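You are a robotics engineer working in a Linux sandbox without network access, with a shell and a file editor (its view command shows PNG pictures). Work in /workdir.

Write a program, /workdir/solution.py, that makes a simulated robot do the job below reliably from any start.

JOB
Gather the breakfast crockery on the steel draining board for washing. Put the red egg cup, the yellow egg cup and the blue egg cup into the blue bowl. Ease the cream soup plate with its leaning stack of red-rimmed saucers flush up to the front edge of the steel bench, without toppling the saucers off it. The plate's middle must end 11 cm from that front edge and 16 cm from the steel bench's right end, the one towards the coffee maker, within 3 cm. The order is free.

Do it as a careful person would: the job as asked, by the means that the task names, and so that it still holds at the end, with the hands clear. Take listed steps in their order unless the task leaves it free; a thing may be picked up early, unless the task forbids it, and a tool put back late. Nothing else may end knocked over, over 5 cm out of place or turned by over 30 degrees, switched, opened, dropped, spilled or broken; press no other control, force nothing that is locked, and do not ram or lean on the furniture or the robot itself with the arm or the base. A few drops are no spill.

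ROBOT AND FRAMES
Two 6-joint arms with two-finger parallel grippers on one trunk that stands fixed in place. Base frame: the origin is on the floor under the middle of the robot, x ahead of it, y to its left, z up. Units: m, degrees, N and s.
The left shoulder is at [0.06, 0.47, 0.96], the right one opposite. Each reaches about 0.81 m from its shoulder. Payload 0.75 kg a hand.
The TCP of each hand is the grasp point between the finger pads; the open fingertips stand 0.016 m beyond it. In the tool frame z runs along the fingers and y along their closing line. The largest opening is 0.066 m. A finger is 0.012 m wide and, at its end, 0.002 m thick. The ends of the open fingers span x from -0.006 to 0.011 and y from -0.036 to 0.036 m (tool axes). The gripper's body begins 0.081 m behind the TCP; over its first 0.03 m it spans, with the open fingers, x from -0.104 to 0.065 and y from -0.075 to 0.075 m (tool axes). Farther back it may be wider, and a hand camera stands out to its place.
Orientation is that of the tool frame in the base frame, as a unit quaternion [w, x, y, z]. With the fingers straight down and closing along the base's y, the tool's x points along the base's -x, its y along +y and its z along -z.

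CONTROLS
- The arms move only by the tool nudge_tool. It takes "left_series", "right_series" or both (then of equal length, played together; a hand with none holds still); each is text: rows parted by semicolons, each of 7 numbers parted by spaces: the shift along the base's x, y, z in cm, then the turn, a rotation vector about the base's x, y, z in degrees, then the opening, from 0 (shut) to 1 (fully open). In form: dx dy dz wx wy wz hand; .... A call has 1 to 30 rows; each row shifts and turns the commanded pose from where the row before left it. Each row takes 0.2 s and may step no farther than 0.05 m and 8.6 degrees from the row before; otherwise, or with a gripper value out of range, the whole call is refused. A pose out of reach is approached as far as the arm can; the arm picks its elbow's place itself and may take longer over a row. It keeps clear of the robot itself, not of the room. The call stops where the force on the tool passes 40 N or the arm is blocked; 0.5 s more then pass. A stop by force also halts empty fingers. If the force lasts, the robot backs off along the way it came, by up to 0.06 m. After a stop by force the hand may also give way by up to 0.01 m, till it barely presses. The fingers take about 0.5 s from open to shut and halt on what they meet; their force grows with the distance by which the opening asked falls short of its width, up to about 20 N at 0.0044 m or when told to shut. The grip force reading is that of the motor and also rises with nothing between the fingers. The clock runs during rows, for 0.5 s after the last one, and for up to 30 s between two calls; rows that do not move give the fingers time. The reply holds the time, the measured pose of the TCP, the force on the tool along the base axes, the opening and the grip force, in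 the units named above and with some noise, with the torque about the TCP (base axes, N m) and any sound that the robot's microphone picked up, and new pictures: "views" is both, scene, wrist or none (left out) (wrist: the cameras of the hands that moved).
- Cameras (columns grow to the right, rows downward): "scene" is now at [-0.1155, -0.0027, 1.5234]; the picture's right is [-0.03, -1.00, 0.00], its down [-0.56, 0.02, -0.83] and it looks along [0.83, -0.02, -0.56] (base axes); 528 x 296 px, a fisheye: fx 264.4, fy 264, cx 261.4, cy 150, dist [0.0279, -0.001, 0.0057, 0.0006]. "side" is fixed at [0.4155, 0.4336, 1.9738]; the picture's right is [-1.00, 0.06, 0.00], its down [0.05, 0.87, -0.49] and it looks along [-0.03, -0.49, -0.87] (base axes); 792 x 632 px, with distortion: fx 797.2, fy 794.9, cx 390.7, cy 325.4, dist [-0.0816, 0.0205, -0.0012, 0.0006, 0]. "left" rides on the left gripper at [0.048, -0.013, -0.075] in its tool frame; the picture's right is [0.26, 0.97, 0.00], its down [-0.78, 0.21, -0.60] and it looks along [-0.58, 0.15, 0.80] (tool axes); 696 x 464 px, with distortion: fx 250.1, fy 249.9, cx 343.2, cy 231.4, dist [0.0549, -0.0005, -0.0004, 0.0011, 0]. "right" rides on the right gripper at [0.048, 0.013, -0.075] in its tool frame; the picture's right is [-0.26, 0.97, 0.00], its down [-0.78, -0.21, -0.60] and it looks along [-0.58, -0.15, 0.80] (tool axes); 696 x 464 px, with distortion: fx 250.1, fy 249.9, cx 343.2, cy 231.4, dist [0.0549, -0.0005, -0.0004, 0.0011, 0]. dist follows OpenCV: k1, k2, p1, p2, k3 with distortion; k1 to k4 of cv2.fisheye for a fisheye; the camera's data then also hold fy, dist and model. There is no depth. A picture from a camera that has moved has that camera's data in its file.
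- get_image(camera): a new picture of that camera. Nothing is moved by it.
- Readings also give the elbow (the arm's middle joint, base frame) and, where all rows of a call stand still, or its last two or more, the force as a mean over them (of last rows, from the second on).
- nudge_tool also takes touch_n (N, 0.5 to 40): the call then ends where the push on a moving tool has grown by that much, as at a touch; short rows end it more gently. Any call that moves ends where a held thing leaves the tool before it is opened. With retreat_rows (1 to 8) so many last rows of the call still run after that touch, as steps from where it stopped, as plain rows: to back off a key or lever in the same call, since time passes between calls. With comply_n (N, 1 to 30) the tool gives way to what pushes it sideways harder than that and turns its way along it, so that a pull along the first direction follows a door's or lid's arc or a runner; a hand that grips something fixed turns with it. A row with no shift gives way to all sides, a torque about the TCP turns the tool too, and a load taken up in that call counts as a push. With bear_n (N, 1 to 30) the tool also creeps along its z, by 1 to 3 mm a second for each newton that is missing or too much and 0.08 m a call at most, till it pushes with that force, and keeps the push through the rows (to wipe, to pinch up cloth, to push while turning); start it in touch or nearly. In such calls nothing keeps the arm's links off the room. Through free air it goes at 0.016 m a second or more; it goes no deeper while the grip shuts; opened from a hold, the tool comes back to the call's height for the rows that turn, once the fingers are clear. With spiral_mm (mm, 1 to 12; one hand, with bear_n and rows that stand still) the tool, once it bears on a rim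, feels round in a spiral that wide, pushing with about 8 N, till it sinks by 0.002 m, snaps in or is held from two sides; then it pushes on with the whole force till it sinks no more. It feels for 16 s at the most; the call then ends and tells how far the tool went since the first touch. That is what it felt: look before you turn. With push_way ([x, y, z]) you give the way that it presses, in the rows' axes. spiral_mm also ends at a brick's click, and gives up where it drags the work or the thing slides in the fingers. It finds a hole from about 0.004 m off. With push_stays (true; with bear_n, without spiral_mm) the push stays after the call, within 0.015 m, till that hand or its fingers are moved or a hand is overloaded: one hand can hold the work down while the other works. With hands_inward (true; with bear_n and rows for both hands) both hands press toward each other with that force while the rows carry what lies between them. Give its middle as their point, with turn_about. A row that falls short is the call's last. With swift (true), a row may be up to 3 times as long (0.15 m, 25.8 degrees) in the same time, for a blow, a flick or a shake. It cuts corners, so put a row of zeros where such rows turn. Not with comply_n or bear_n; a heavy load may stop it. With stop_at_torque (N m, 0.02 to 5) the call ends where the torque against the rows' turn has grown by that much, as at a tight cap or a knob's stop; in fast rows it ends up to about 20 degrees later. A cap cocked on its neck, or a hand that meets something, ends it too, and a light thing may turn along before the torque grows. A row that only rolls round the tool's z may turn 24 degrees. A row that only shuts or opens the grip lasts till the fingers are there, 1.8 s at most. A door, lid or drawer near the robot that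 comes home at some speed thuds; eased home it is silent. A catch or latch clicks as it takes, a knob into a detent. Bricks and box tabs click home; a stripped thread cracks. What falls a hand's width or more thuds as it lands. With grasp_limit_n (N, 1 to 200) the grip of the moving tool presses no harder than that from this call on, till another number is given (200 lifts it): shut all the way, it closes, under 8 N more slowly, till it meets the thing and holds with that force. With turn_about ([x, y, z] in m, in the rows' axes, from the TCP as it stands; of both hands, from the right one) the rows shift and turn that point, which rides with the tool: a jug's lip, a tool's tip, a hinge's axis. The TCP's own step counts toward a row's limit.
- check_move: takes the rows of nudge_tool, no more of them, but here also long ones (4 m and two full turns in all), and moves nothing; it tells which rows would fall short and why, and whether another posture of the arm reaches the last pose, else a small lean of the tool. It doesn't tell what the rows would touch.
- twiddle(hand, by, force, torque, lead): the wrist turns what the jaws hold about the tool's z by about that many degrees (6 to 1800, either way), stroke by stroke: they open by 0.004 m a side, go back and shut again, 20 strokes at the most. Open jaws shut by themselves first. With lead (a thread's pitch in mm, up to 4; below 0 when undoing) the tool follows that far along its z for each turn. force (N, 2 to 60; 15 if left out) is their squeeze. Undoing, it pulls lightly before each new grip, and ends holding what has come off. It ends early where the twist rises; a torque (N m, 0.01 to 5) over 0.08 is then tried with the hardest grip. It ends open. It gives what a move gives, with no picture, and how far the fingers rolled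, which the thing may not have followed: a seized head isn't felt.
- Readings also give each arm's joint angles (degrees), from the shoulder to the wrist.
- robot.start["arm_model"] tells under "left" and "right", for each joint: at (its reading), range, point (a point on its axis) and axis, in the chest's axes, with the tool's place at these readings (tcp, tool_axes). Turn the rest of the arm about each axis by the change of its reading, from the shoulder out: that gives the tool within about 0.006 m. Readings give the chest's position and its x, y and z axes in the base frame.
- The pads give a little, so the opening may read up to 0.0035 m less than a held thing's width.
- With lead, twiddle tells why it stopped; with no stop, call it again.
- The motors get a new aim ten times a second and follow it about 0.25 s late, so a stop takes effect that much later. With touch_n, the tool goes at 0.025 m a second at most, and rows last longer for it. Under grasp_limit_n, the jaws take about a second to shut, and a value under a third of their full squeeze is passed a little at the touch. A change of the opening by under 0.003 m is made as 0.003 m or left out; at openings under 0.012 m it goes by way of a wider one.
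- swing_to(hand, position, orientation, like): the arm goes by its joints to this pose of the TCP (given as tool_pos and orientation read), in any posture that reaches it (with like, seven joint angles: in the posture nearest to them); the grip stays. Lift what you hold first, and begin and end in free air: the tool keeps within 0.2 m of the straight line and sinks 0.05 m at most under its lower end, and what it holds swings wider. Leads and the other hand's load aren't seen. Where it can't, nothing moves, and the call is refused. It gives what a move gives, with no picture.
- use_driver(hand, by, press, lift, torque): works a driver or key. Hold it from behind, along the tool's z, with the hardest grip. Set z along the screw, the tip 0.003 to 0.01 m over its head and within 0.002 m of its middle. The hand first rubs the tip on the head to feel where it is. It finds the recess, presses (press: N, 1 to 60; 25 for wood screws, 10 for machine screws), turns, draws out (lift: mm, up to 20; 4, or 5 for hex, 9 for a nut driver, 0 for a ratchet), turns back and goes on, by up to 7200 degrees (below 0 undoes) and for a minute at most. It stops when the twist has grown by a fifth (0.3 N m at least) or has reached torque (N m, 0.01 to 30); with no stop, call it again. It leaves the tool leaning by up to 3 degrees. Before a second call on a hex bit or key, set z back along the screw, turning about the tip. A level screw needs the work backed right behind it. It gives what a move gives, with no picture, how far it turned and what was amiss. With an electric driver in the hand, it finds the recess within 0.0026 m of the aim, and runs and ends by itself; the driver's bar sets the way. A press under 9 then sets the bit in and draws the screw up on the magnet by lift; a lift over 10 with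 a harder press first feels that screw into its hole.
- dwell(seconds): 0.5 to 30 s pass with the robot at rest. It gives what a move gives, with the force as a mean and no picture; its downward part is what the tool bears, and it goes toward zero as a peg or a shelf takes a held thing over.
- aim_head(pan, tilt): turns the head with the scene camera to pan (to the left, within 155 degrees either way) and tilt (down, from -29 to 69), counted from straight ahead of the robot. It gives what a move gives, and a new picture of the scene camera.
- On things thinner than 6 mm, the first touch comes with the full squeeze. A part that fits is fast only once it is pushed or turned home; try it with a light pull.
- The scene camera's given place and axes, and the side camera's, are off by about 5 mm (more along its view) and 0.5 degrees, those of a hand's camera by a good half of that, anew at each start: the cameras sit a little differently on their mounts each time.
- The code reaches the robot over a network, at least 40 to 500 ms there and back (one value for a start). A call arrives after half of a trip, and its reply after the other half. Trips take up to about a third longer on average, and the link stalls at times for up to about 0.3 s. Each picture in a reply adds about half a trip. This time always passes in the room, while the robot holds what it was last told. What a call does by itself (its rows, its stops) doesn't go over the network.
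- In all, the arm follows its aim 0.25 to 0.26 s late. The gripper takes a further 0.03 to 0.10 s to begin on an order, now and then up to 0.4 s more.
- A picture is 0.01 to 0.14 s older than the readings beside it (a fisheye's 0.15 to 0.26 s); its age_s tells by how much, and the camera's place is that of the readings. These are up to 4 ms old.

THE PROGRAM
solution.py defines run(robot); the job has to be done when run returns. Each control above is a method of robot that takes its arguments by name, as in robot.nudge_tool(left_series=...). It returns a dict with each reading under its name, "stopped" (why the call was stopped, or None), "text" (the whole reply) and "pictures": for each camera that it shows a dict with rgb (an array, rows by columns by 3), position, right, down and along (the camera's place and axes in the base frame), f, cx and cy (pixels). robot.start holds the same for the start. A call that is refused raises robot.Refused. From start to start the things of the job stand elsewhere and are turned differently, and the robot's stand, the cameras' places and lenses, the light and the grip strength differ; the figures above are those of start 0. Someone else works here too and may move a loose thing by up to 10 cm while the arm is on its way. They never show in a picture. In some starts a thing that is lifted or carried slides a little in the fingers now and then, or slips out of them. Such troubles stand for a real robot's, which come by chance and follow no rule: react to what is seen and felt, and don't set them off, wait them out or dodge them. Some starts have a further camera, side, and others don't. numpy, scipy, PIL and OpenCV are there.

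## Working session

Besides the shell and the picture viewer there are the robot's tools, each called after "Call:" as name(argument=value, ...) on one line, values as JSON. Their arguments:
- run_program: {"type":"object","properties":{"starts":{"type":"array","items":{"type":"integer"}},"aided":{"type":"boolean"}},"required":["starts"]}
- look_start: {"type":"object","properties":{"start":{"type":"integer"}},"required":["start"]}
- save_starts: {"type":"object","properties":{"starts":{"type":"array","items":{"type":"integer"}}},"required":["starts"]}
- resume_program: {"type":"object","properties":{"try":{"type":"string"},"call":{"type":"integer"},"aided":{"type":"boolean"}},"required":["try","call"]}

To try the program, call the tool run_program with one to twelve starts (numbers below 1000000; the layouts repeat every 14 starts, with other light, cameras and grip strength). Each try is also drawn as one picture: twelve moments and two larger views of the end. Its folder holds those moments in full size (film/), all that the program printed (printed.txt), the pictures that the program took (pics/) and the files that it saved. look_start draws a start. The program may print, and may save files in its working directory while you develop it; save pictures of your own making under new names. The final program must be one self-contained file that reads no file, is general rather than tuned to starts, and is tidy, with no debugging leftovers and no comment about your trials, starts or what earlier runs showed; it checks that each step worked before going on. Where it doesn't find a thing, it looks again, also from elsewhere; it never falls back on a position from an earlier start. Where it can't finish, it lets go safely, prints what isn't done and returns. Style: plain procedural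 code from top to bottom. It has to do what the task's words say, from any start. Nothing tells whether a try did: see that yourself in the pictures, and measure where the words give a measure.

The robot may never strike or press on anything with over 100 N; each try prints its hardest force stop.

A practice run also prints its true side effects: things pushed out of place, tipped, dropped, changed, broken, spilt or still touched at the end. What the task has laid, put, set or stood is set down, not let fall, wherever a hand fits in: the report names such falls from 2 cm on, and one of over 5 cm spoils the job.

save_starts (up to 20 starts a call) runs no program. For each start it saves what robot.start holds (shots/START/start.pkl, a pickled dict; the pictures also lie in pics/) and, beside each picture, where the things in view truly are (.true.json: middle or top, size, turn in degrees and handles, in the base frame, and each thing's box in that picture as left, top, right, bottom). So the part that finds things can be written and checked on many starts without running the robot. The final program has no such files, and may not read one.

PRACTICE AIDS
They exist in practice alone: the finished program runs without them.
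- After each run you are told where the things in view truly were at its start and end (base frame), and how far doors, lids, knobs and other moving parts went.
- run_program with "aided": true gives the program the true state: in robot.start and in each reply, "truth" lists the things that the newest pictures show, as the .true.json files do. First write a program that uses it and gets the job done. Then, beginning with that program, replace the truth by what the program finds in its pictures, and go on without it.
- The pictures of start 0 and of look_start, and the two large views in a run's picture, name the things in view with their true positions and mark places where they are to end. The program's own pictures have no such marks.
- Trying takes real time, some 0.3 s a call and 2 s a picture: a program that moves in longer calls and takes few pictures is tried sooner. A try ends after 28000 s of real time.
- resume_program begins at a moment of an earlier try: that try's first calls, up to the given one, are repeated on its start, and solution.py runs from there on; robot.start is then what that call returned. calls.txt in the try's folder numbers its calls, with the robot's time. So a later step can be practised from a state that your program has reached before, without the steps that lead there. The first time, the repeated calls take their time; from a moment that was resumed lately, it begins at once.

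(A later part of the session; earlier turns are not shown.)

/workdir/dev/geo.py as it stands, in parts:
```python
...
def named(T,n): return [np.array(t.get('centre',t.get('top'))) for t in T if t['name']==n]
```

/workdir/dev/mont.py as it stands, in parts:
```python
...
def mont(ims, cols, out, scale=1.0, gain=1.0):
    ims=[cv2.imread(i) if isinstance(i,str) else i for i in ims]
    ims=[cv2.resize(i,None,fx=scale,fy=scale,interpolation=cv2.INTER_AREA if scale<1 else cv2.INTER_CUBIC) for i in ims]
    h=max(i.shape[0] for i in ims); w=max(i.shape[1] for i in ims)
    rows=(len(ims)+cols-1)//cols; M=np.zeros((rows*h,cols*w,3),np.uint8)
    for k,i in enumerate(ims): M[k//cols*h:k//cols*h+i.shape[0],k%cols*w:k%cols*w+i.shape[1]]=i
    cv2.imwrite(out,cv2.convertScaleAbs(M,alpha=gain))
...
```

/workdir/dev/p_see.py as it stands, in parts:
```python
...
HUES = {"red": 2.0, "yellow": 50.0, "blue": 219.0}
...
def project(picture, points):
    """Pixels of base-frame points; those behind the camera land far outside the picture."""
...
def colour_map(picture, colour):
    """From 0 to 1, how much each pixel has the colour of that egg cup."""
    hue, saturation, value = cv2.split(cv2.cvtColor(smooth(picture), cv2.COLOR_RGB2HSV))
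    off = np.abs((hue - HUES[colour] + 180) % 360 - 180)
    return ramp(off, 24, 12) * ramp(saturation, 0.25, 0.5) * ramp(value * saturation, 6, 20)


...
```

View /workdir/m_a.png

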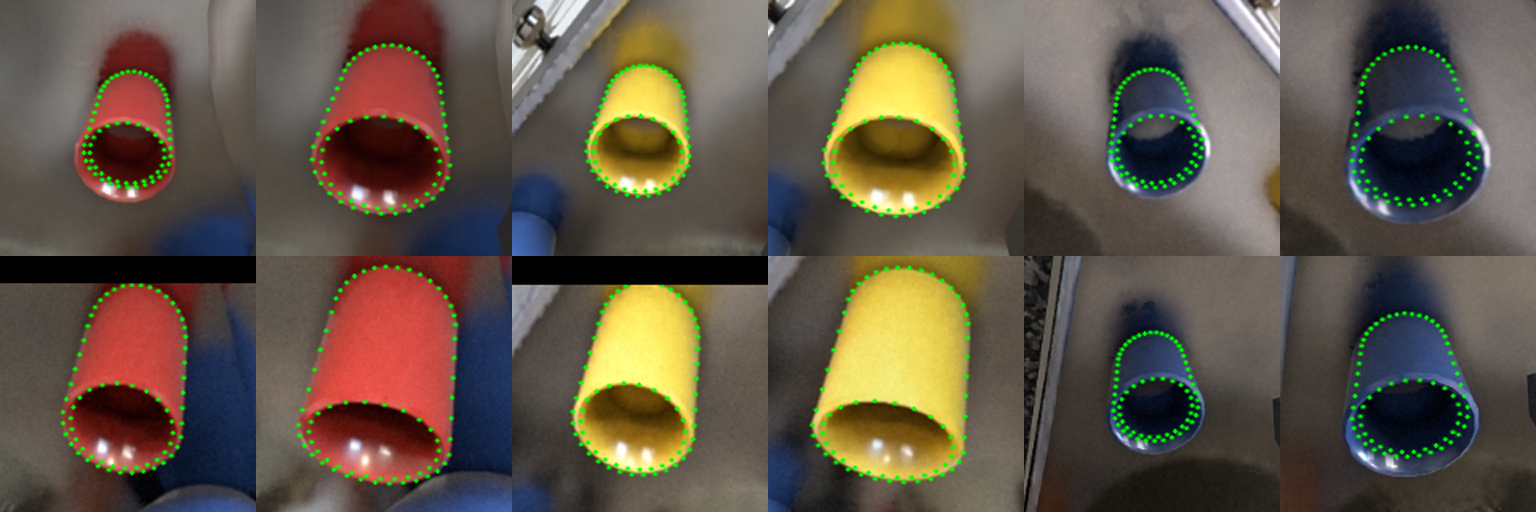

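```bash
cd /workdir; ls; ls dev; ls runs; cat dev/p_head.py; cat dev/p_move.py
```

```text
dev
m_a.png
m_b.png
m_s0.png
m_scene.png
pics
runs
shots
solution.py
start0
e1.py
e2.py
e3.py
e4.py
explib.py
geo.py
kin.py
lag.py
lag2.py
mont.py
ov.py
p_head.py
p_move.py
p_see.py
summ.py
t1.py
t2.py
t3.py
viz.py
002_start0
003_start0
004_start10
004_start4
004_start6
005_start3
005_start4
import cv2
import numpy as np
from types import SimpleNamespace
from scipy.spatial.transform import Rotation

BENCH_Z = 0.90
UP = np.array([0.0, 0.0, 1.0])
FULL_OPENING = 0.066
HAND_LENGTH = 0.20
WRIST_REACH = 0.600
JOINTS = [0, 1, 3, 4, 5, 6]
PARKING = {"left": np.array([0.22, 0.42, 1.15]), "right": np.array([0.17, -0.33, 1.15])}


class Unfinished(Exception):
    pass


# ---------------------------------------------------------------- arm motion

def turn(vector):
    return Rotation.from_rotvec(vector).as_matrix()


def turn_between(start, end):
    return Rotation.from_matrix(end @ start.T).as_rotvec()


def heading(degrees):
    return np.array([np.cos(np.radians(degrees)), np.sin(np.radians(degrees)), 0.0])


def attitude(yaw, tilt):
    """Tool axes with a level closing line, the fingers tilted from plumb towards yaw."""
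    z = heading(yaw) * np.sin(np.radians(tilt)) - UP * np.cos(np.radians(tilt))
    y = heading(yaw + 90)
    return np.column_stack([np.cross(y, z), y, z])


def read_arm(start, hand):
    model, chest = start["arm_model"][hand], np.array(start["chest position"])
    points = np.array(model["point"]) + chest
    return SimpleNamespace(
        at=np.array(model["at"]), points=points, axes=np.array(model["axis"]), shoulder=points[1],
        tcp=np.array(model["tcp"]) + chest,
        tool=Rotation.from_matrix(np.array(model["tool_axes"]).T).as_matrix(),
        slack=np.zeros(7), opening=FULL_OPENING)


def forward(arm, angles):
    """Tool position, tool axes and Jacobian at these joint angles."""
    rotation, shift, axes, points = np.eye(3), np.zeros(3), [], []
    for j in JOINTS:
        axis = arm.axes[j] / np.linalg.norm(arm.axes[j])
        axes.append(rotation @ axis)
        points.append(rotation @ arm.points[j] + shift)
        step = turn(axis * np.radians(angles[j] - arm.at[j]))
        shift = shift + rotation @ (arm.points[j] - step @ arm.points[j])
        rotation = rotation @ step
    tcp = rotation @ arm.tcp + shift
    jacobian = np.hstack([np.cross(axes, tcp - np.array(points)), axes]).T
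    return tcp, rotation @ arm.tool, jacobian


def inverse(arm, position, tool, angles):
    angles = angles.copy()
    for _ in range(30):
        tcp, axes, jacobian = forward(arm, angles)
        miss = np.concatenate([position - tcp, turn_between(axes, tool)])
        if np.abs(miss).max() < 2e-5:
            break
        step = np.linalg.solve(jacobian.T @ jacobian + 1e-6 * np.eye(6), jacobian.T @ miss)
        angles[JOINTS] += np.degrees(step / max(1.0, np.abs(step).max() / 0.15))
        angles[3] = max(angles[3], 8.0)
    return angles


def overreach(arm, position, tool):
    """How far the wrist would lie beyond its reach; negative within it."""
    return np.linalg.norm(position - HAND_LENGTH * tool[:, 2] - arm.shoulder, axis=-1) - WRIST_REACH


def bearing(arm, position):
    return np.degrees(np.arctan2(position[1] - arm.shoulder[1], position[0] - arm.shoulder[0]))


def tool_pose(job, hand):
    w, x, y, z = job.now[hand + "_orientation"]
    return np.array(job.now[hand + "_tool_pos"]), Rotation.from_quat([x, y, z, w]).as_matrix()


def slack_limit(arm, position):
    """Degrees by which each joint trails its command through friction."""
    radius = np.linalg.norm((position - arm.shoulder)[:2])
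    return np.array([0.12, 2.2 * radius, 0.0, 0.45, 0.15, 0.2, 0.15])


def send_rows(job, hand, rows):
    text = ";".join(" ".join("%.4f" % value for value in row) for row in rows)
    job.now = job.robot.nudge_tool(**{hand + "_series": text}, views="none")


def stride(job, hand, position, tool, step):
    """One call along the straight line to a pose, each joint led by its slack. True at the line's end."""
    arm = job.arms[hand]
    here, held = tool_pose(job, hand)
    angles = np.array(job.now[hand + "_joint angles"])
    origin = forward(arm, angles)[0]
    swing = turn_between(held, tool)
    count = int(max(1, np.ceil(np.linalg.norm(position - here) / step), np.ceil(np.linalg.norm(swing) / 0.08)))
    aim = angles + arm.slack
    last, rows = forward(arm, aim), []
    for k in range(1, count + 1):
        point, axes = origin + (position - here) * k / count, turn(swing * k / count) @ held
        outward = point - HAND_LENGTH * axes[:, 2] - arm.shoulder
        point = point - outward / np.linalg.norm(outward) * max(0.0, overreach(arm, point, axes) - 0.003)
        ahead = inverse(arm, point, axes, angles)
        limit = slack_limit(arm, point)
        slack = np.clip(aim - angles + 6 * (ahead - angles), -limit, limit)
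        pose = forward(arm, ahead + slack)
        shift, spin = 100 * (pose[0] - last[0]), np.degrees(turn_between(last[1], pose[1]))
        parts = int(max(np.linalg.norm(shift) // 4.5, np.linalg.norm(spin) // 8)) + 1
        if len(rows) + parts > 30:
            break
        rows += [[*shift / parts, *spin / parts, arm.opening / FULL_OPENING]] * parts
        angles, aim, last, reached = ahead, ahead + slack, pose, k == count
    send_rows(job, hand, rows)
    limit = slack_limit(arm, tool_pose(job, hand)[0])
    arm.slack = np.clip(aim - job.now[hand + "_joint angles"], -limit, limit)
    if job.now["stopped"]:
        arm.slack = np.zeros(7)
    return reached and not job.now["stopped"]


def move(job, hand, position, tool=None, step=0.025, within=0.01):
    """Go straight to a pose. False if the arm is stopped on the way time and again."""
    position = np.asarray(position, float)
    tool = tool_pose(job, hand)[1] if tool is None else tool
    stops = trims = 0
    while stops < 3:
        if stride(job, hand, position, tool, step):
            trims += 1
            if trims > 3 or np.linalg.norm(tool_pose(job, hand)[0] - position) <= within:
                return True
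        stops += bool(job.now["stopped"])
    return False


def set_opening(job, hand, width):
    job.arms[hand].opening = float(np.clip(width, 0.0, FULL_OPENING))
    send_rows(job, hand, [[0, 0, 0, 0, 0, 0, job.arms[hand].opening / FULL_OPENING]] * 4)
    return job.now[hand + "_grip_width"]


def look(job, camera):
    return job.robot.get_image(camera=camera)["pictures"][camera]
```

```bash
cd /workdir; cat dev/p_see.py; cat dev/geo.py; cat dev/viz.py; cat dev/mont.py; cat dev/t1.py; cat dev/t3.py; cat dev/e4.py
```

```text
# ---------------------------------------------------------------- vision

CUP_TOP, CUP_FOOT, CUP_HEIGHT, CUP_WALL = 0.022, 0.019, 0.040, 0.003
BOWL_RADIUS, BOWL_HEIGHT = 0.0665, 0.063
PLATE_RADIUS, PLATE_HEIGHT = 0.105, 0.040
SAUCER_RADIUS, SAUCER_HEIGHT = 0.061, 0.035
HUES = {"red": 2.0, "yellow": 50.0, "blue": 219.0}


def unit(vectors):
    return vectors / np.maximum(np.linalg.norm(vectors, axis=-1, keepdims=True), 1e-9)


def ramp(values, low, high):
    return np.clip((values - low) / (high - low), 0.0, 1.0)


def project(picture, points):
    """Pixels of base-frame points; those behind the camera land far outside the picture."""
    local = (points - picture["position"]) @ np.array([picture["right"], picture["down"], picture["along"]]).T
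    depth, k = np.maximum(local[..., 2], 1e-3), picture["dist"]
    x, y = local[..., 0] / depth, local[..., 1] / depth
    r2 = x * x + y * y + 1e-12
    if picture["model"] == "fisheye":
        angle = np.arctan(np.sqrt(r2))
        scale = angle * np.polyval([k[3], k[2], k[1], k[0], 1.0], angle ** 2) / np.sqrt(r2)
        x, y = x * scale, y * scale
    else:
        r2 = np.minimum(r2, 4.0)
        scale = np.polyval([k[4], k[1], k[0], 1.0], r2)
        x, y = (x * scale + 2 * k[2] * x * y + k[3] * (r2 + 2 * x * x),
                y * scale + 2 * k[3] * x * y + k[2] * (r2 + 2 * y * y))
    pixels = np.stack([picture["f"] * x + picture["cx"], picture["fy"] * y + picture["cy"]], axis=-1)
    return np.where(local[..., 2:] > 1e-3, np.clip(pixels, -9000, 9000), -9000)


def sample(image, pixels):
    maps = pixels.reshape(len(pixels), -1, 2).astype(np.float32)
    values = cv2.remap(image, maps, None, cv2.INTER_LINEAR, borderMode=cv2.BORDER_REPLICATE)
    return values.reshape(pixels.shape[:-1] + image.shape[2:])


def in_view(picture, pixels):
    rows, columns = picture["rgb"].shape[:2]
    return (pixels >= 2).all(axis=-1) & (pixels[..., 0] < columns - 2) & (pixels[..., 1] < rows - 2)


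def smooth(picture):
    return cv2.GaussianBlur(picture["rgb"].astype(np.float32), (0, 0), 0.7)


def colour_map(picture, colour):
    """From 0 to 1, how much each pixel has the colour of that egg cup."""
    hue, saturation, value = cv2.split(cv2.cvtColor(smooth(picture), cv2.COLOR_RGB2HSV))
    off = np.abs((hue - HUES[colour] + 180) % 360 - 180)
    return ramp(off, 24, 12) * ramp(saturation, 0.25, 0.5) * ramp(value * saturation, 6, 20)


def cross_axes(axis):
    first = unit(np.cross(axis, [0.37, 0.91, 0.19]))
    return first, np.cross(axis, first)


def circles(centres, axes, radius, count=48):
    """Points and tangents of one circle for each centre and axis."""
    first, second = (v[:, None] for v in cross_axes(axes))
    angle = np.linspace(0, 2 * np.pi, count, endpoint=False)[:, None]
    return (centres[:, None] + radius * (first * np.cos(angle) + second * np.sin(angle)),
            second * np.cos(angle) - first * np.sin(angle))


def cup_outlines(eye, centres, axes):
    """Points and tangents of the outline of a cup, for each centre and axis (foot to mouth)."""
    sight = eye - centres
    above = (sight * axes).sum(axis=1, keepdims=True)
    aside = sight - above * axes
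    near = unit(aside)[:, None]
    side = np.cross(axes[:, None], near)
    flare = (CUP_TOP - CUP_FOOT) / CUP_HEIGHT
    cone = (CUP_TOP + CUP_FOOT) / 2 + flare * above
    graze = np.arccos(np.clip(cone / np.linalg.norm(aside, axis=1, keepdims=True), -0.999, 0.999))
    arc, run = (np.arange(16) + 0.5) / 8 - 1, (np.arange(6) + 0.5) / 6 - 0.5
    front, back = graze * arc, np.pi + (np.pi - graze) * arc
    end = np.where(above > 0, 0.5, -0.5) * np.ones(16)
    angle = np.hstack([back, front, graze * np.ones(6), -graze * np.ones(6)])[..., None]
    level = np.hstack([end, -end, np.tile(run, (len(centres), 2))])[..., None] * CUP_HEIGHT
    outward = near * np.cos(angle) + side * np.sin(angle)
    points = centres[:, None] + level * axes[:, None] + ((CUP_TOP + CUP_FOOT) / 2 + flare * level) * outward
    tangents = side * np.cos(angle) - near * np.sin(angle)
    tangents[:, 32:] = axes[:, None] + flare * outward[:, 32:]
    return points, tangents


def across_edge(picture, centres, points, tangents, gap):
    """Pixels just inside and just outside an outline, and which of them are in the picture."""
    pixels = project(picture, points)
    normal = unit(project(picture, points + 5e-4 * tangents) - pixels)[..., ::-1] * [1, -1]
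    inward = project(picture, points + 0.05 * (centres[:, None] - points)) - pixels
    normal *= np.sign((normal * inward).sum(axis=-1, keepdims=True))
    return pixels + gap * normal, pixels - gap * normal, in_view(picture, pixels)


def best_fit(score, seeds, spread, gaps):
    """Climb from the best seeds to the parameters that score highest, judging ever finer edges."""
    random = np.random.default_rng(0)
    crowd, spread = np.asarray(seeds, float), np.asarray(spread, float)
    for gap in gaps:
        marks = np.concatenate([score(part, gap) for part in np.array_split(crowd, len(crowd) // 3000 + 1)])
        order = np.argsort(-marks)[:12]
        leaders = crowd[order]
        crowd = np.vstack([leaders, np.repeat(leaders, 40, axis=0)
                           + spread * random.normal(size=(40 * len(leaders), len(spread)))])
        spread = spread * 0.72
    return leaders[0], marks[order[0]]


def grid(*ranges):
    return np.stack(np.meshgrid(*ranges, indexing="ij"), axis=-1).reshape(-1, len(ranges))


def span(middle, half, step):
    return middle + np.arange(-round(half / step), round(half / step) + 1) * step


def tipped(poses):
    """Axes that are tipped from upright by the vectors in columns 3 and 4."""
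    return Rotation.from_rotvec(np.column_stack([-poses[:, 4], poses[:, 3], np.zeros(len(poses))])).apply(UP)


def contrast(inner, outer):
    return np.linalg.norm(inner - outer, axis=-1) / (np.linalg.norm(inner + outer, axis=-1) / 2 + 25)


def cup_scorer(picture, colour):
    """Scores cup poses (centre, tip) by edges along the outline and the mouth with the colour inside."""
    image = np.dstack([smooth(picture), colour_map(picture, colour)])

    def score(poses, gap):
        centres, axes = poses[:, :3], tipped(poses)
        points, tangents = cup_outlines(picture["position"], centres, axes)
        inner, outer, shown = across_edge(picture, centres, points, tangents, gap)
        inner, outer = sample(image, inner), sample(image, outer)
        edge = np.tanh(2.5 * contrast(inner[..., :3], outer[..., :3]))
        outline = (shown * inner[..., 3] * edge * (1 - 0.4 * outer[..., 3])).mean(axis=1)
        mouths = centres + axes * CUP_HEIGHT / 2
        inner, outer, shown = across_edge(picture, mouths, *circles(mouths, axes, CUP_TOP - CUP_WALL, 24), gap)
        inner, outer = sample(image, inner), sample(image, outer)
        darker = np.tanh(2.5 * np.log((outer[..., :3].sum(axis=-1) + 40) / (inner[..., :3].sum(axis=-1) + 40)))
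        facing = ((picture["position"] - mouths) * axes).sum(axis=1) > 0
        mouth = facing * (shown * outer[..., 3] * np.maximum(darker, 0)).mean(axis=1)
        filled = sample(image, project(picture, (points + centres[:, None]) / 2))[..., 3].mean(axis=1)
        return (outline + 0.5 * mouth) * (0.3 + 0.7 * filled)

    return score


def dish_scorer(picture, radius, rim_colour=None):
    """Scores poses (centre, tip) of a round rim that is paler inside than outside."""
    image = np.log(smooth(picture)[..., 0] + 12)
    tint = colour_map(picture, rim_colour) if rim_colour else None

    def score(poses, gap):
        centres = poses[:, :3]
        points, tangents = circles(centres, tipped(poses), radius, 64)
        inner, outer, shown = across_edge(picture, centres, points, tangents, gap)
        edge = np.tanh(1.5 * (sample(image, inner) - sample(image, outer)))
        if rim_colour:
            edge = edge * (1 - sample(tint, inner)) * (0.6 + 0.4 * sample(tint, outer))
        return (shown * edge).sum(axis=1) / np.maximum(shown.sum(axis=1), 40)

    return score


def top_view(picture, origin, yaw, ahead, left):
    """Log brightness of the bench's plane on a grid along and across the heading yaw."""
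    points = origin + ahead[:, None, None] * heading(yaw) + left[None, :, None] * heading(yaw + 90)
    pixels = project(picture, points)
    return np.where(in_view(picture, pixels), np.log(sample(smooth(picture), pixels).mean(axis=-1) + 8), np.nan)


def find_corner(picture):
    """The bench's front right corner and the yaw of its depth direction, or None."""
    origin, ahead, front = BENCH_Z * UP, np.arange(0.10, 0.60, 0.001), (0.0, None, None)
    for yaw in span(0, 10, 0.5):
        view = top_view(picture, origin, yaw, ahead, np.arange(-0.15, 0.35, 0.005))
        rise = np.quantile(np.nan_to_num(view[:-10] - view[10:]), 0.3, axis=1)
        strong = np.flatnonzero(rise > 0.13)
        if len(strong):
            first = max(strong[-1] - 12, 0)
            peak = first + np.argmax(rise[first:strong[-1] + 1])
            front = max(front, (ahead[peak] + 0.05 * rise[peak], ahead[peak], yaw))
    if front[1] is None:
        return None
    _, depth, yaw = front
    left = np.arange(-0.65, 0.10, 0.001)
    view = top_view(picture, origin, yaw, depth + np.arange(0.08, 0.36, 0.005), left)
    profile = np.median(np.nan_to_num(view, nan=np.nanmedian(view)), axis=0)
    places = np.arange(60, len(left) - 30)
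    board, gap, steel = (np.array([profile[k + a:k + b].mean() for k in places])
                         for a, b in ((-55, -40), (-24, -8), (0, 25)))
    marks = np.minimum(board - gap, 3 * (steel - gap)) + 0.3 * (board - steel)
    if marks.max() < 0.4:
        return None
    around = places[np.argmax(marks)] + np.arange(-10, 11)
    end = left[around[np.argmax(profile[around + 4] - profile[around - 4])]]
    return origin + depth * heading(yaw) + end * heading(yaw + 90), yaw

import numpy as np, cv2, pickle, json, glob
def axes(p): return np.array([p['right'],p['down'],p['along']],float)
def project(p, P):
    P=np.asarray(P,float); q=(P-np.asarray(p['position']))@axes(p).T
    d=p['dist']; z=np.maximum(q[...,2],1e-6); x=q[...,0]/z; y=q[...,1]/z
    if p['model']=='fisheye':
        r=np.hypot(q[...,0],q[...,1])+1e-12; t=np.arctan2(r,q[...,2]); t2=t*t
        s=t*(1+t2*(d[0]+t2*(d[1]+t2*(d[2]+t2*d[3]))))/r
        u,v=q[...,0]*s,q[...,1]*s
    else:
        r2=x*x+y*y; s=1+r2*(d[0]+r2*(d[1]+r2*d[4]))
        u=x*s+2*d[2]*x*y+d[3]*(r2+2*x*x); v=y*s+d[2]*(r2+2*y*y)+2*d[3]*x*y
    return np.stack([p['f']*u+p['cx'],p['fy']*v+p['cy']],-1)
def rays(p, uv):
    uv=np.asarray(uv,float).reshape(-1,1,2); K=np.array([[p['f'],0,p['cx']],[0,p['fy'],p['cy']],[0,0,1]])
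    d=np.asarray(p['dist'],float)
    n=(cv2.fisheye.undistortPoints(uv,K,d) if p['model']=='fisheye' else cv2.undistortPoints(uv,K,d)).reshape(-1,2)
    r=np.c_[n,np.ones(len(n))]@axes(p)
    return r/np.linalg.norm(r,axis=1,keepdims=True)
def on_plane(p,uv,z,ax=2):
    r=rays(p,uv); c=np.asarray(p['position']); return c+r*((z-c[ax])/r[:,ax])[:,None]
def tri(*obs):
    A=np.zeros((3,3)); b=np.zeros(3)
    for p,uv in obs:
        r=rays(p,uv)[0]; M=np.eye(3)-np.outer(r,r); A+=M; b+=M@np.asarray(p['position'])
    return np.linalg.solve(A,b)
def start(i): return pickle.load(open(f'/workdir/shots/{i}/start.pkl','rb'))
def loadpic(f):
    p=json.load(open(f[:-4]+'.json')); p['rgb']=cv2.imread(f)[...,::-1].copy()
    for k in ('position','right','down','along','dist'): p[k]=np.array(p[k],float)
    return p
def topview(p,x0,x1,y0,y1,z,res):
    X,Y=np.meshgrid(np.arange(x1,x0,-res),np.arange(y1,y0,-res),indexing='ij')
    uv=project(p,np.stack([X,Y,X*0+z],-1)).astype(np.float32)
    return cv2.remap(p['rgb'],uv[...,0],uv[...,1],cv2.INTER_CUBIC)
def truth(i):
    th={}
    for f in glob.glob(f'/workdir/shots/{i}/pics/*.true.json'):
        for t in json.load(open(f))['things']: th[(t['name'],tuple(t.get('centre',t.get('top'))))]=t
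    return list(th.values())
def named(T,n): return [np.array(t.get('centre',t.get('top'))) for t in T if t['name']==n]
def dots(im,p,P,col=(0,255,0)):
    for u,v in project(p,P).reshape(-1,2):
        if abs(u)<3000 and abs(v)<3000: cv2.circle(im,(int(round(u*8)),int(round(v*8))),6,col,-1,cv2.LINE_AA,3)
def draw_cup(im,p,x,col=(0,255,0)):
    x=np.array(x)[None]; a=tipped(x); dots(im,p,cup_outlines(p['position'],x[:,:3],a)[0],col); dots(im,p,circles(x[:,:3]+a*0.02,a,CUP_TOP-CUP_WALL,24)[0],col)
def draw_dish(im,p,x,r,col=(0,255,0)):
    x=np.array(x)[None]; dots(im,p,circles(x[:,:3],tipped(x),r,64)[0],col)
import sys, cv2, numpy as np
def mont(ims, cols, out, scale=1.0, gain=1.0):
    ims=[cv2.imread(i) if isinstance(i,str) else i for i in ims]
    ims=[cv2.resize(i,None,fx=scale,fy=scale,interpolation=cv2.INTER_AREA if scale<1 else cv2.INTER_CUBIC) for i in ims]
    h=max(i.shape[0] for i in ims); w=max(i.shape[1] for i in ims)
    rows=(len(ims)+cols-1)//cols; M=np.zeros((rows*h,cols*w,3),np.uint8)
    for k,i in enumerate(ims): M[k//cols*h:k//cols*h+i.shape[0],k%cols*w:k%cols*w+i.shape[1]]=i
    cv2.imwrite(out,cv2.convertScaleAbs(M,alpha=gain))
if __name__=='__main__':
    mont(sys.argv[4:],int(sys.argv[1]),'/workdir/m_a.png',float(sys.argv[2]),float(sys.argv[3]))
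exec(open('p_head.py').read()+open('p_move.py').read()+open('p_see.py').read())
import geo,pickle,time
np.set_printoptions(precision=1,suppress=True,linewidth=160)
D=[(i,geo.start(i)['pictures']['scene'],geo.truth(i)) for i in range(40)]
for f in ('005_start3','005_start4'):
    L=pickle.load(open(f'../runs/{f}/log.pkl','rb')); D.append((f,L[0]['pic'],L[0]['truth']))
for i,p,T in D:
    c0=geo.named(T,'steel draining board')[0]+[-0.21,-0.22,0]; t=time.time()
    r=find_corner(p); s=f'{i} '
    if r is None: s+='no corner'
    else: s+='corner %s yaw %.1f'%((r[0]-c0)[:2]*1000,r[1])
    for name,rad,h,col in(('soup plate',PLATE_RADIUS,PLATE_HEIGHT,None),('bowl',BOWL_RADIUS-0.003,BOWL_HEIGHT,'blue')):
        x,m=best_fit(dish_scorer(p,rad,col),grid(span(c0[0]+0.25,0.22,0.006),span(c0[1]+0.25,0.25,0.006),[BENCH_Z+h],[0],[0]),[0.003,0.003,0,0,0],[1.8,1.5,1.3,1.3,1.3])
        e=(x[:2]-geo.named(T,name)[0][:2])*1000; s+=' | %s %s %.2f'%(name[-5:],e,m)
        if name!='bowl' and r is not None: s+=' rel %s'%(e-(r[0]-c0)[:2]*1000)
    print(s)
print(time.time()-t)
exec(open('p_head.py').read()+open('p_move.py').read()+open('p_see.py').read()+open('viz.py').read())
import geo,pickle,time
from mont import mont
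np.set_printoptions(precision=1,suppress=True,linewidth=160)
ims=[]; D=[]
for f in ('005_start3','005_start4'):
    L=pickle.load(open(f'../runs/{f}/log.pkl','rb')); cs=sorted(geo.named(L[0]['truth'],'egg cup'),key=lambda c:-c[1])
    for k,l in enumerate([l for l in L if l['tag']=='cup']):
        p=l['pic']; c=cs[k//2]; col=list(HUES)[k//2]; t=time.time()
        x,m=best_fit(cup_scorer(p,col),grid(span(c[0],0.032,0.004),span(c[1],0.032,0.004),span(0.92,0.024,0.004),[0],[0]),[0.002,0.002,0.002,0,0],[4,4,3,3,2,2,1.5,1.5,1.5])
        x2,m2=best_fit(cup_scorer(p,col),[x],[0.001,0.001,0.001,0.04,0.04],[2,2,2,1.5,1.5,1.5,1.5])
        print(f,col,(x[:3]-c)*1000,'%.2f'%m,(x2[:3]-c)*1000,np.degrees(x2[3:]),'%.2f'%m2,'%.1fs'%(time.time()-t)); D.append((p,col,x2))
        im=p['rgb'][...,::-1].copy(); draw_cup(im,p,x2); u,v=project(p,x[:3]).astype(int); im=cv2.copyMakeBorder(im,80,80,80,80,0); ims.append(im[v:v+160,u:u+160])
    for l in L:
        if l['tag'] in('bowl','plate'):
            p=l['pic']; b=l['tag']=='bowl'; c=geo.named(L[0]['truth'],'bowl' if b else 'soup plate')[0].copy(); c[2]=0.963 if b else 0.94
            sc=dish_scorer(p,BOWL_RADIUS if b else PLATE_RADIUS,'blue' if b else None)
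            x,m=best_fit(sc,grid(span(c[0],0.032,0.004),span(c[1],0.032,0.004),span(c[2],0.024,0.004),[0],[0]),[0.002,0.002,0.002,0.03,0.03],[6,5,4,3,3,2,2,2,2])
            print(f,l['tag'],(x[:3]-c)*1000,np.degrees(x[3:]),'%.2f'%m)
mont(ims,6,'/workdir/m_a.png',1.6)
for CUP_TOP,CUP_FOOT,CUP_WALL in [(a,b,0.003) for a in(0.0215,0.022,0.0225,0.023) for b in(0.018,0.019,0.02)]+[(0.022,0.019,w) for w in (0.002,0.0025,0.0035)]:
    print(CUP_TOP,CUP_FOOT,CUP_WALL,'%.3f'%np.mean([best_fit(cup_scorer(p,col),[x],[0.0015,0.0015,0.0015,0.02,0.02],[2,2,2,1.5,1.5,1.5,1.5])[1] for p,col,x in D]),end=' | ')
import pickle
np.set_printoptions(precision=1,suppress=True,linewidth=160)
_stride=stride
def stride(job,hand,position,tool,step):
    p0=tool_pose(job,hand)[0]; ok=_stride(job,hand,position,tool,step); p,R=tool_pose(job,hand)
    print(hand,job.now['time'],'d',(position-p0)*1000,'err',(p-position)*1000,'%.1f'%np.degrees(np.linalg.norm(turn_between(R,tool))),'F%.0f'%np.linalg.norm(job.now[hand+'_contact_force']),'q4',job.now[hand+'_joint angles'][3],job.now['stopped'] or '')
    return ok
def run(robot):
    job=SimpleNamespace(robot=robot,now=robot.start,arms={h:read_arm(robot.start,h) for h in PARKING}); L=[]
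    def pic(c,tag):
        r=robot.get_image(camera=c); L.append(dict(tag=tag,cam=c,pic=r['pictures'][c],truth=r['truth'],now={k:v for k,v in job.now.items() if k not in('truth','pictures','arm_model')})); return r['truth']
    def park(h): move(job,h,PARKING[h],attitude(bearing(job.arms[h],PARKING[h]),0))
    def mintilt(h,p):
        for t in range(15,50):
            if overreach(job.arms[h],p,attitude(bearing(job.arms[h],p),t))<-0.003: break
        return t
    park('left'); park('right'); job.now=robot.aim_head(pan=-5,tilt=45)
    T=pic('scene','survey')
    get=lambda n:[np.array(t['centre']) for t in T if t['name']==n]
    b=get('bowl')[0]; pl=get('soup plate')[0]; cups=sorted(get('egg cup'),key=lambda c:-c[1])
    tb=mintilt('left',np.array([b[0],b[1],0.985])); print('tilt',tb)
    for h,c,t in (('left',cups[0],tb),('left',cups[1],tb),('right',cups[2],15)):
        g=c+[0,0,0.016]; t=max(t,mintilt(h,g+[0,0,0.03])); yaw=bearing(job.arms[h],g); R=attitude(yaw,t)
        if h=='right': 
            yb=bearing(job.arms['left'],b)
            for back,z in ((0.05,1.06),(0.03,1.02)):
                p=np.array([b[0],b[1],z])-back*heading(yb); move(job,'left',p,attitude(yb,tb),within=0.003); pic('left','bowl')
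            move(job,'left',p+[0,0,0.05]-0.1*heading(yb)); park('left')
        for up,back in ((0.10,0.05),(0.05,0.025)):
            move(job,h,g+up*UP-back*heading(yaw),R,within=0.003); pic(h,'cup')
        move(job,h,g+0.11*UP-0.05*heading(yaw),R)
    p=np.array([pl[0]-0.075,pl[1],1.0]); yaw=bearing(job.arms['right'],p)
    move(job,'right',p,attitude(yaw,mintilt('right',p)),within=0.003); set_opening(job,'right',0); pic('right','plate')
    move(job,'right',p-[0,0,0.03],within=0.003); pic('right','plate')
    move(job,'right',p+[-0.1,0,0.05])
    pickle.dump(L,open('log.pkl','wb'))
```

View /workdir/start0/pics/000_side.png

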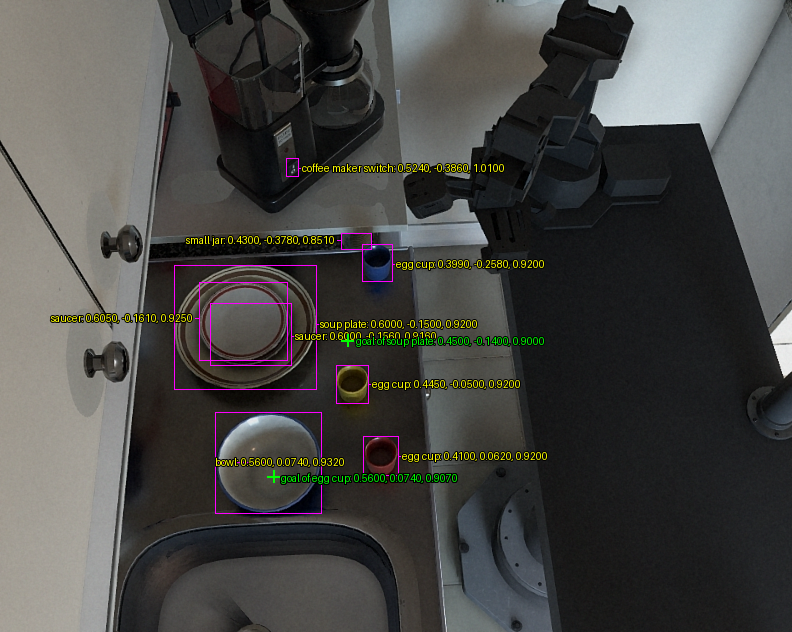

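```bash
cd /workdir/dev; ls ../runs/005_start3/pics | head -40; python -c "
import glob,mont
fs=sorted(glob.glob('../runs/005_start3/pics/*.png'))
print(len(fs))
mont.mont(fs[-11:],4,'/workdir/m_a.png',0.6)
"; nproc
```

```text
000_left.json
000_left.png
000_right.json
000_right.png
000_scene.json
000_scene.png
000_side.json
000_side.png
004_scene.json
004_scene.png
005_scene.json
005_scene.png
008_left.json
008_left.png
011_left.json
011_left.png
015_left.json
015_left.png
018_left.json
018_left.png
023_left.json
023_left.png
029_left.json
029_left.png
037_right.json
037_right.png
040_right.json
040_right.png
047_right.json
047_right.png
050_right.json
050_right.png
16
2
```

View /workdir/m_a.png

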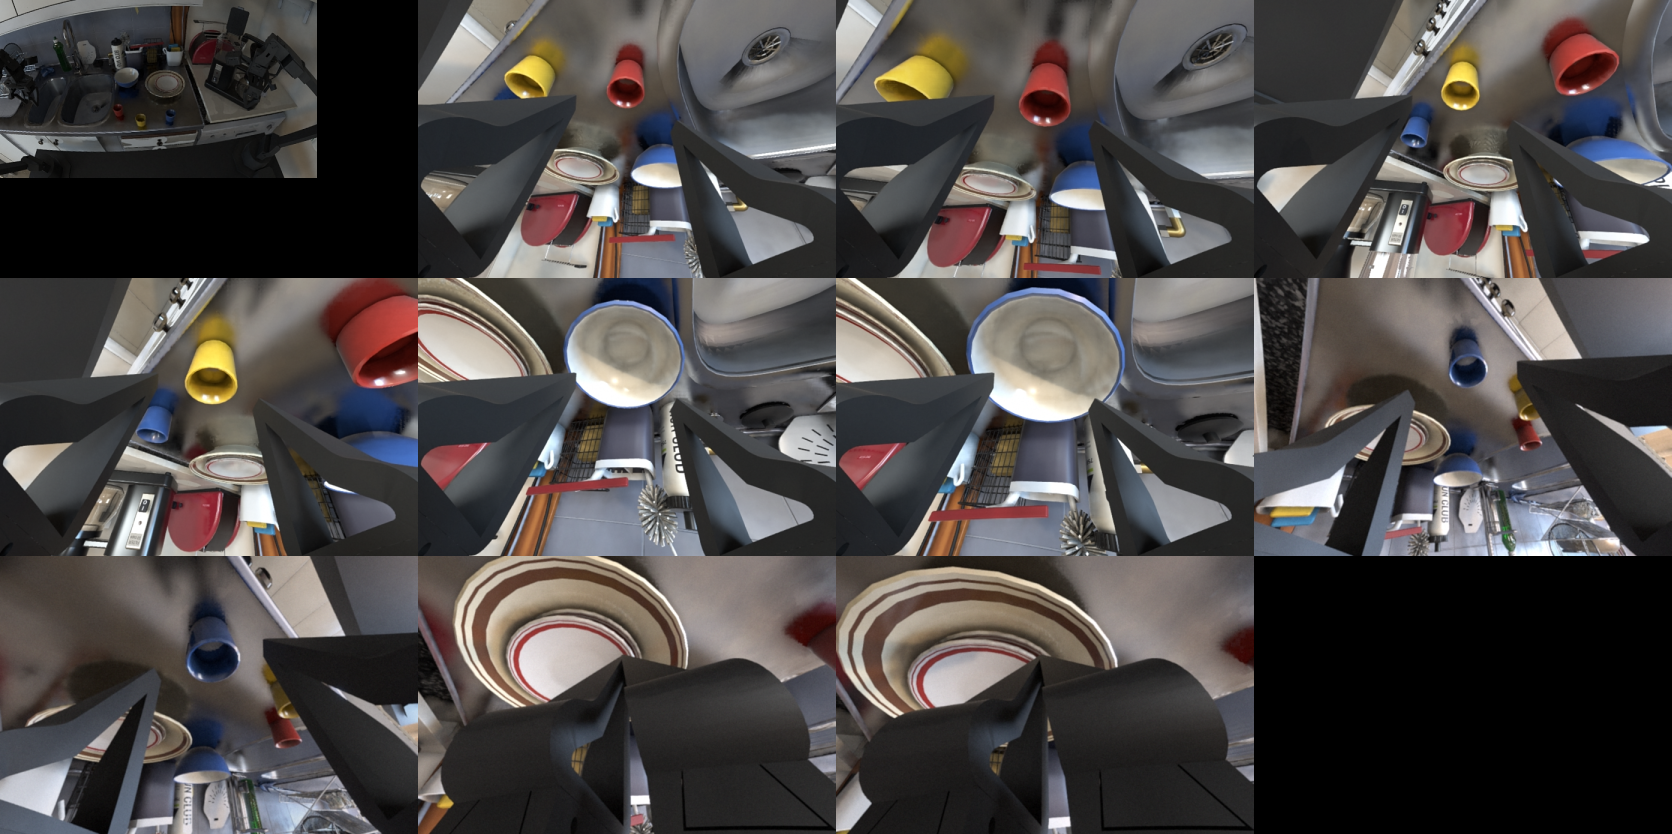

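```bash
cd /workdir/dev; cat > t4.py <<'E'
exec(open('p_head.py').read()+open('p_move.py').read()+open('p_see.py').read()+open('viz.py').read())
import geo,pickle,time
from mont import mont
ims=[]
for f in ('005_start3','005_start4'):
    L=pickle.load(open(f'../runs/{f}/log.pkl','rb')); cs=sorted(geo.named(L[0]['truth'],'egg cup'),key=lambda c:-c[1])
    for k,l in enumerate([l for l in L if l['tag']=='cup']):
        if k not in(1,4,5): continue
        p=l['pic']; c=cs[k//2]; col=list(HUES)[k//2]
        u,v=project(p,c).astype(int)
        im=cv2.copyMakeBorder(p['rgb'][...,::-1].copy(),80,80,80,80,0); ims.append(im[v:v+160,u:u+160])
        m=(colour_map(p,col)*255).astype(np.uint8); im=cv2.copyMakeBorder(np.dstack([m]*3),80,80,80,80,0); ims.append(im[v:v+160,u:u+160])
mont(ims,6,'/workdir/m_a.png',1.7)
E
python t4.py
```

```text
(no output)
```

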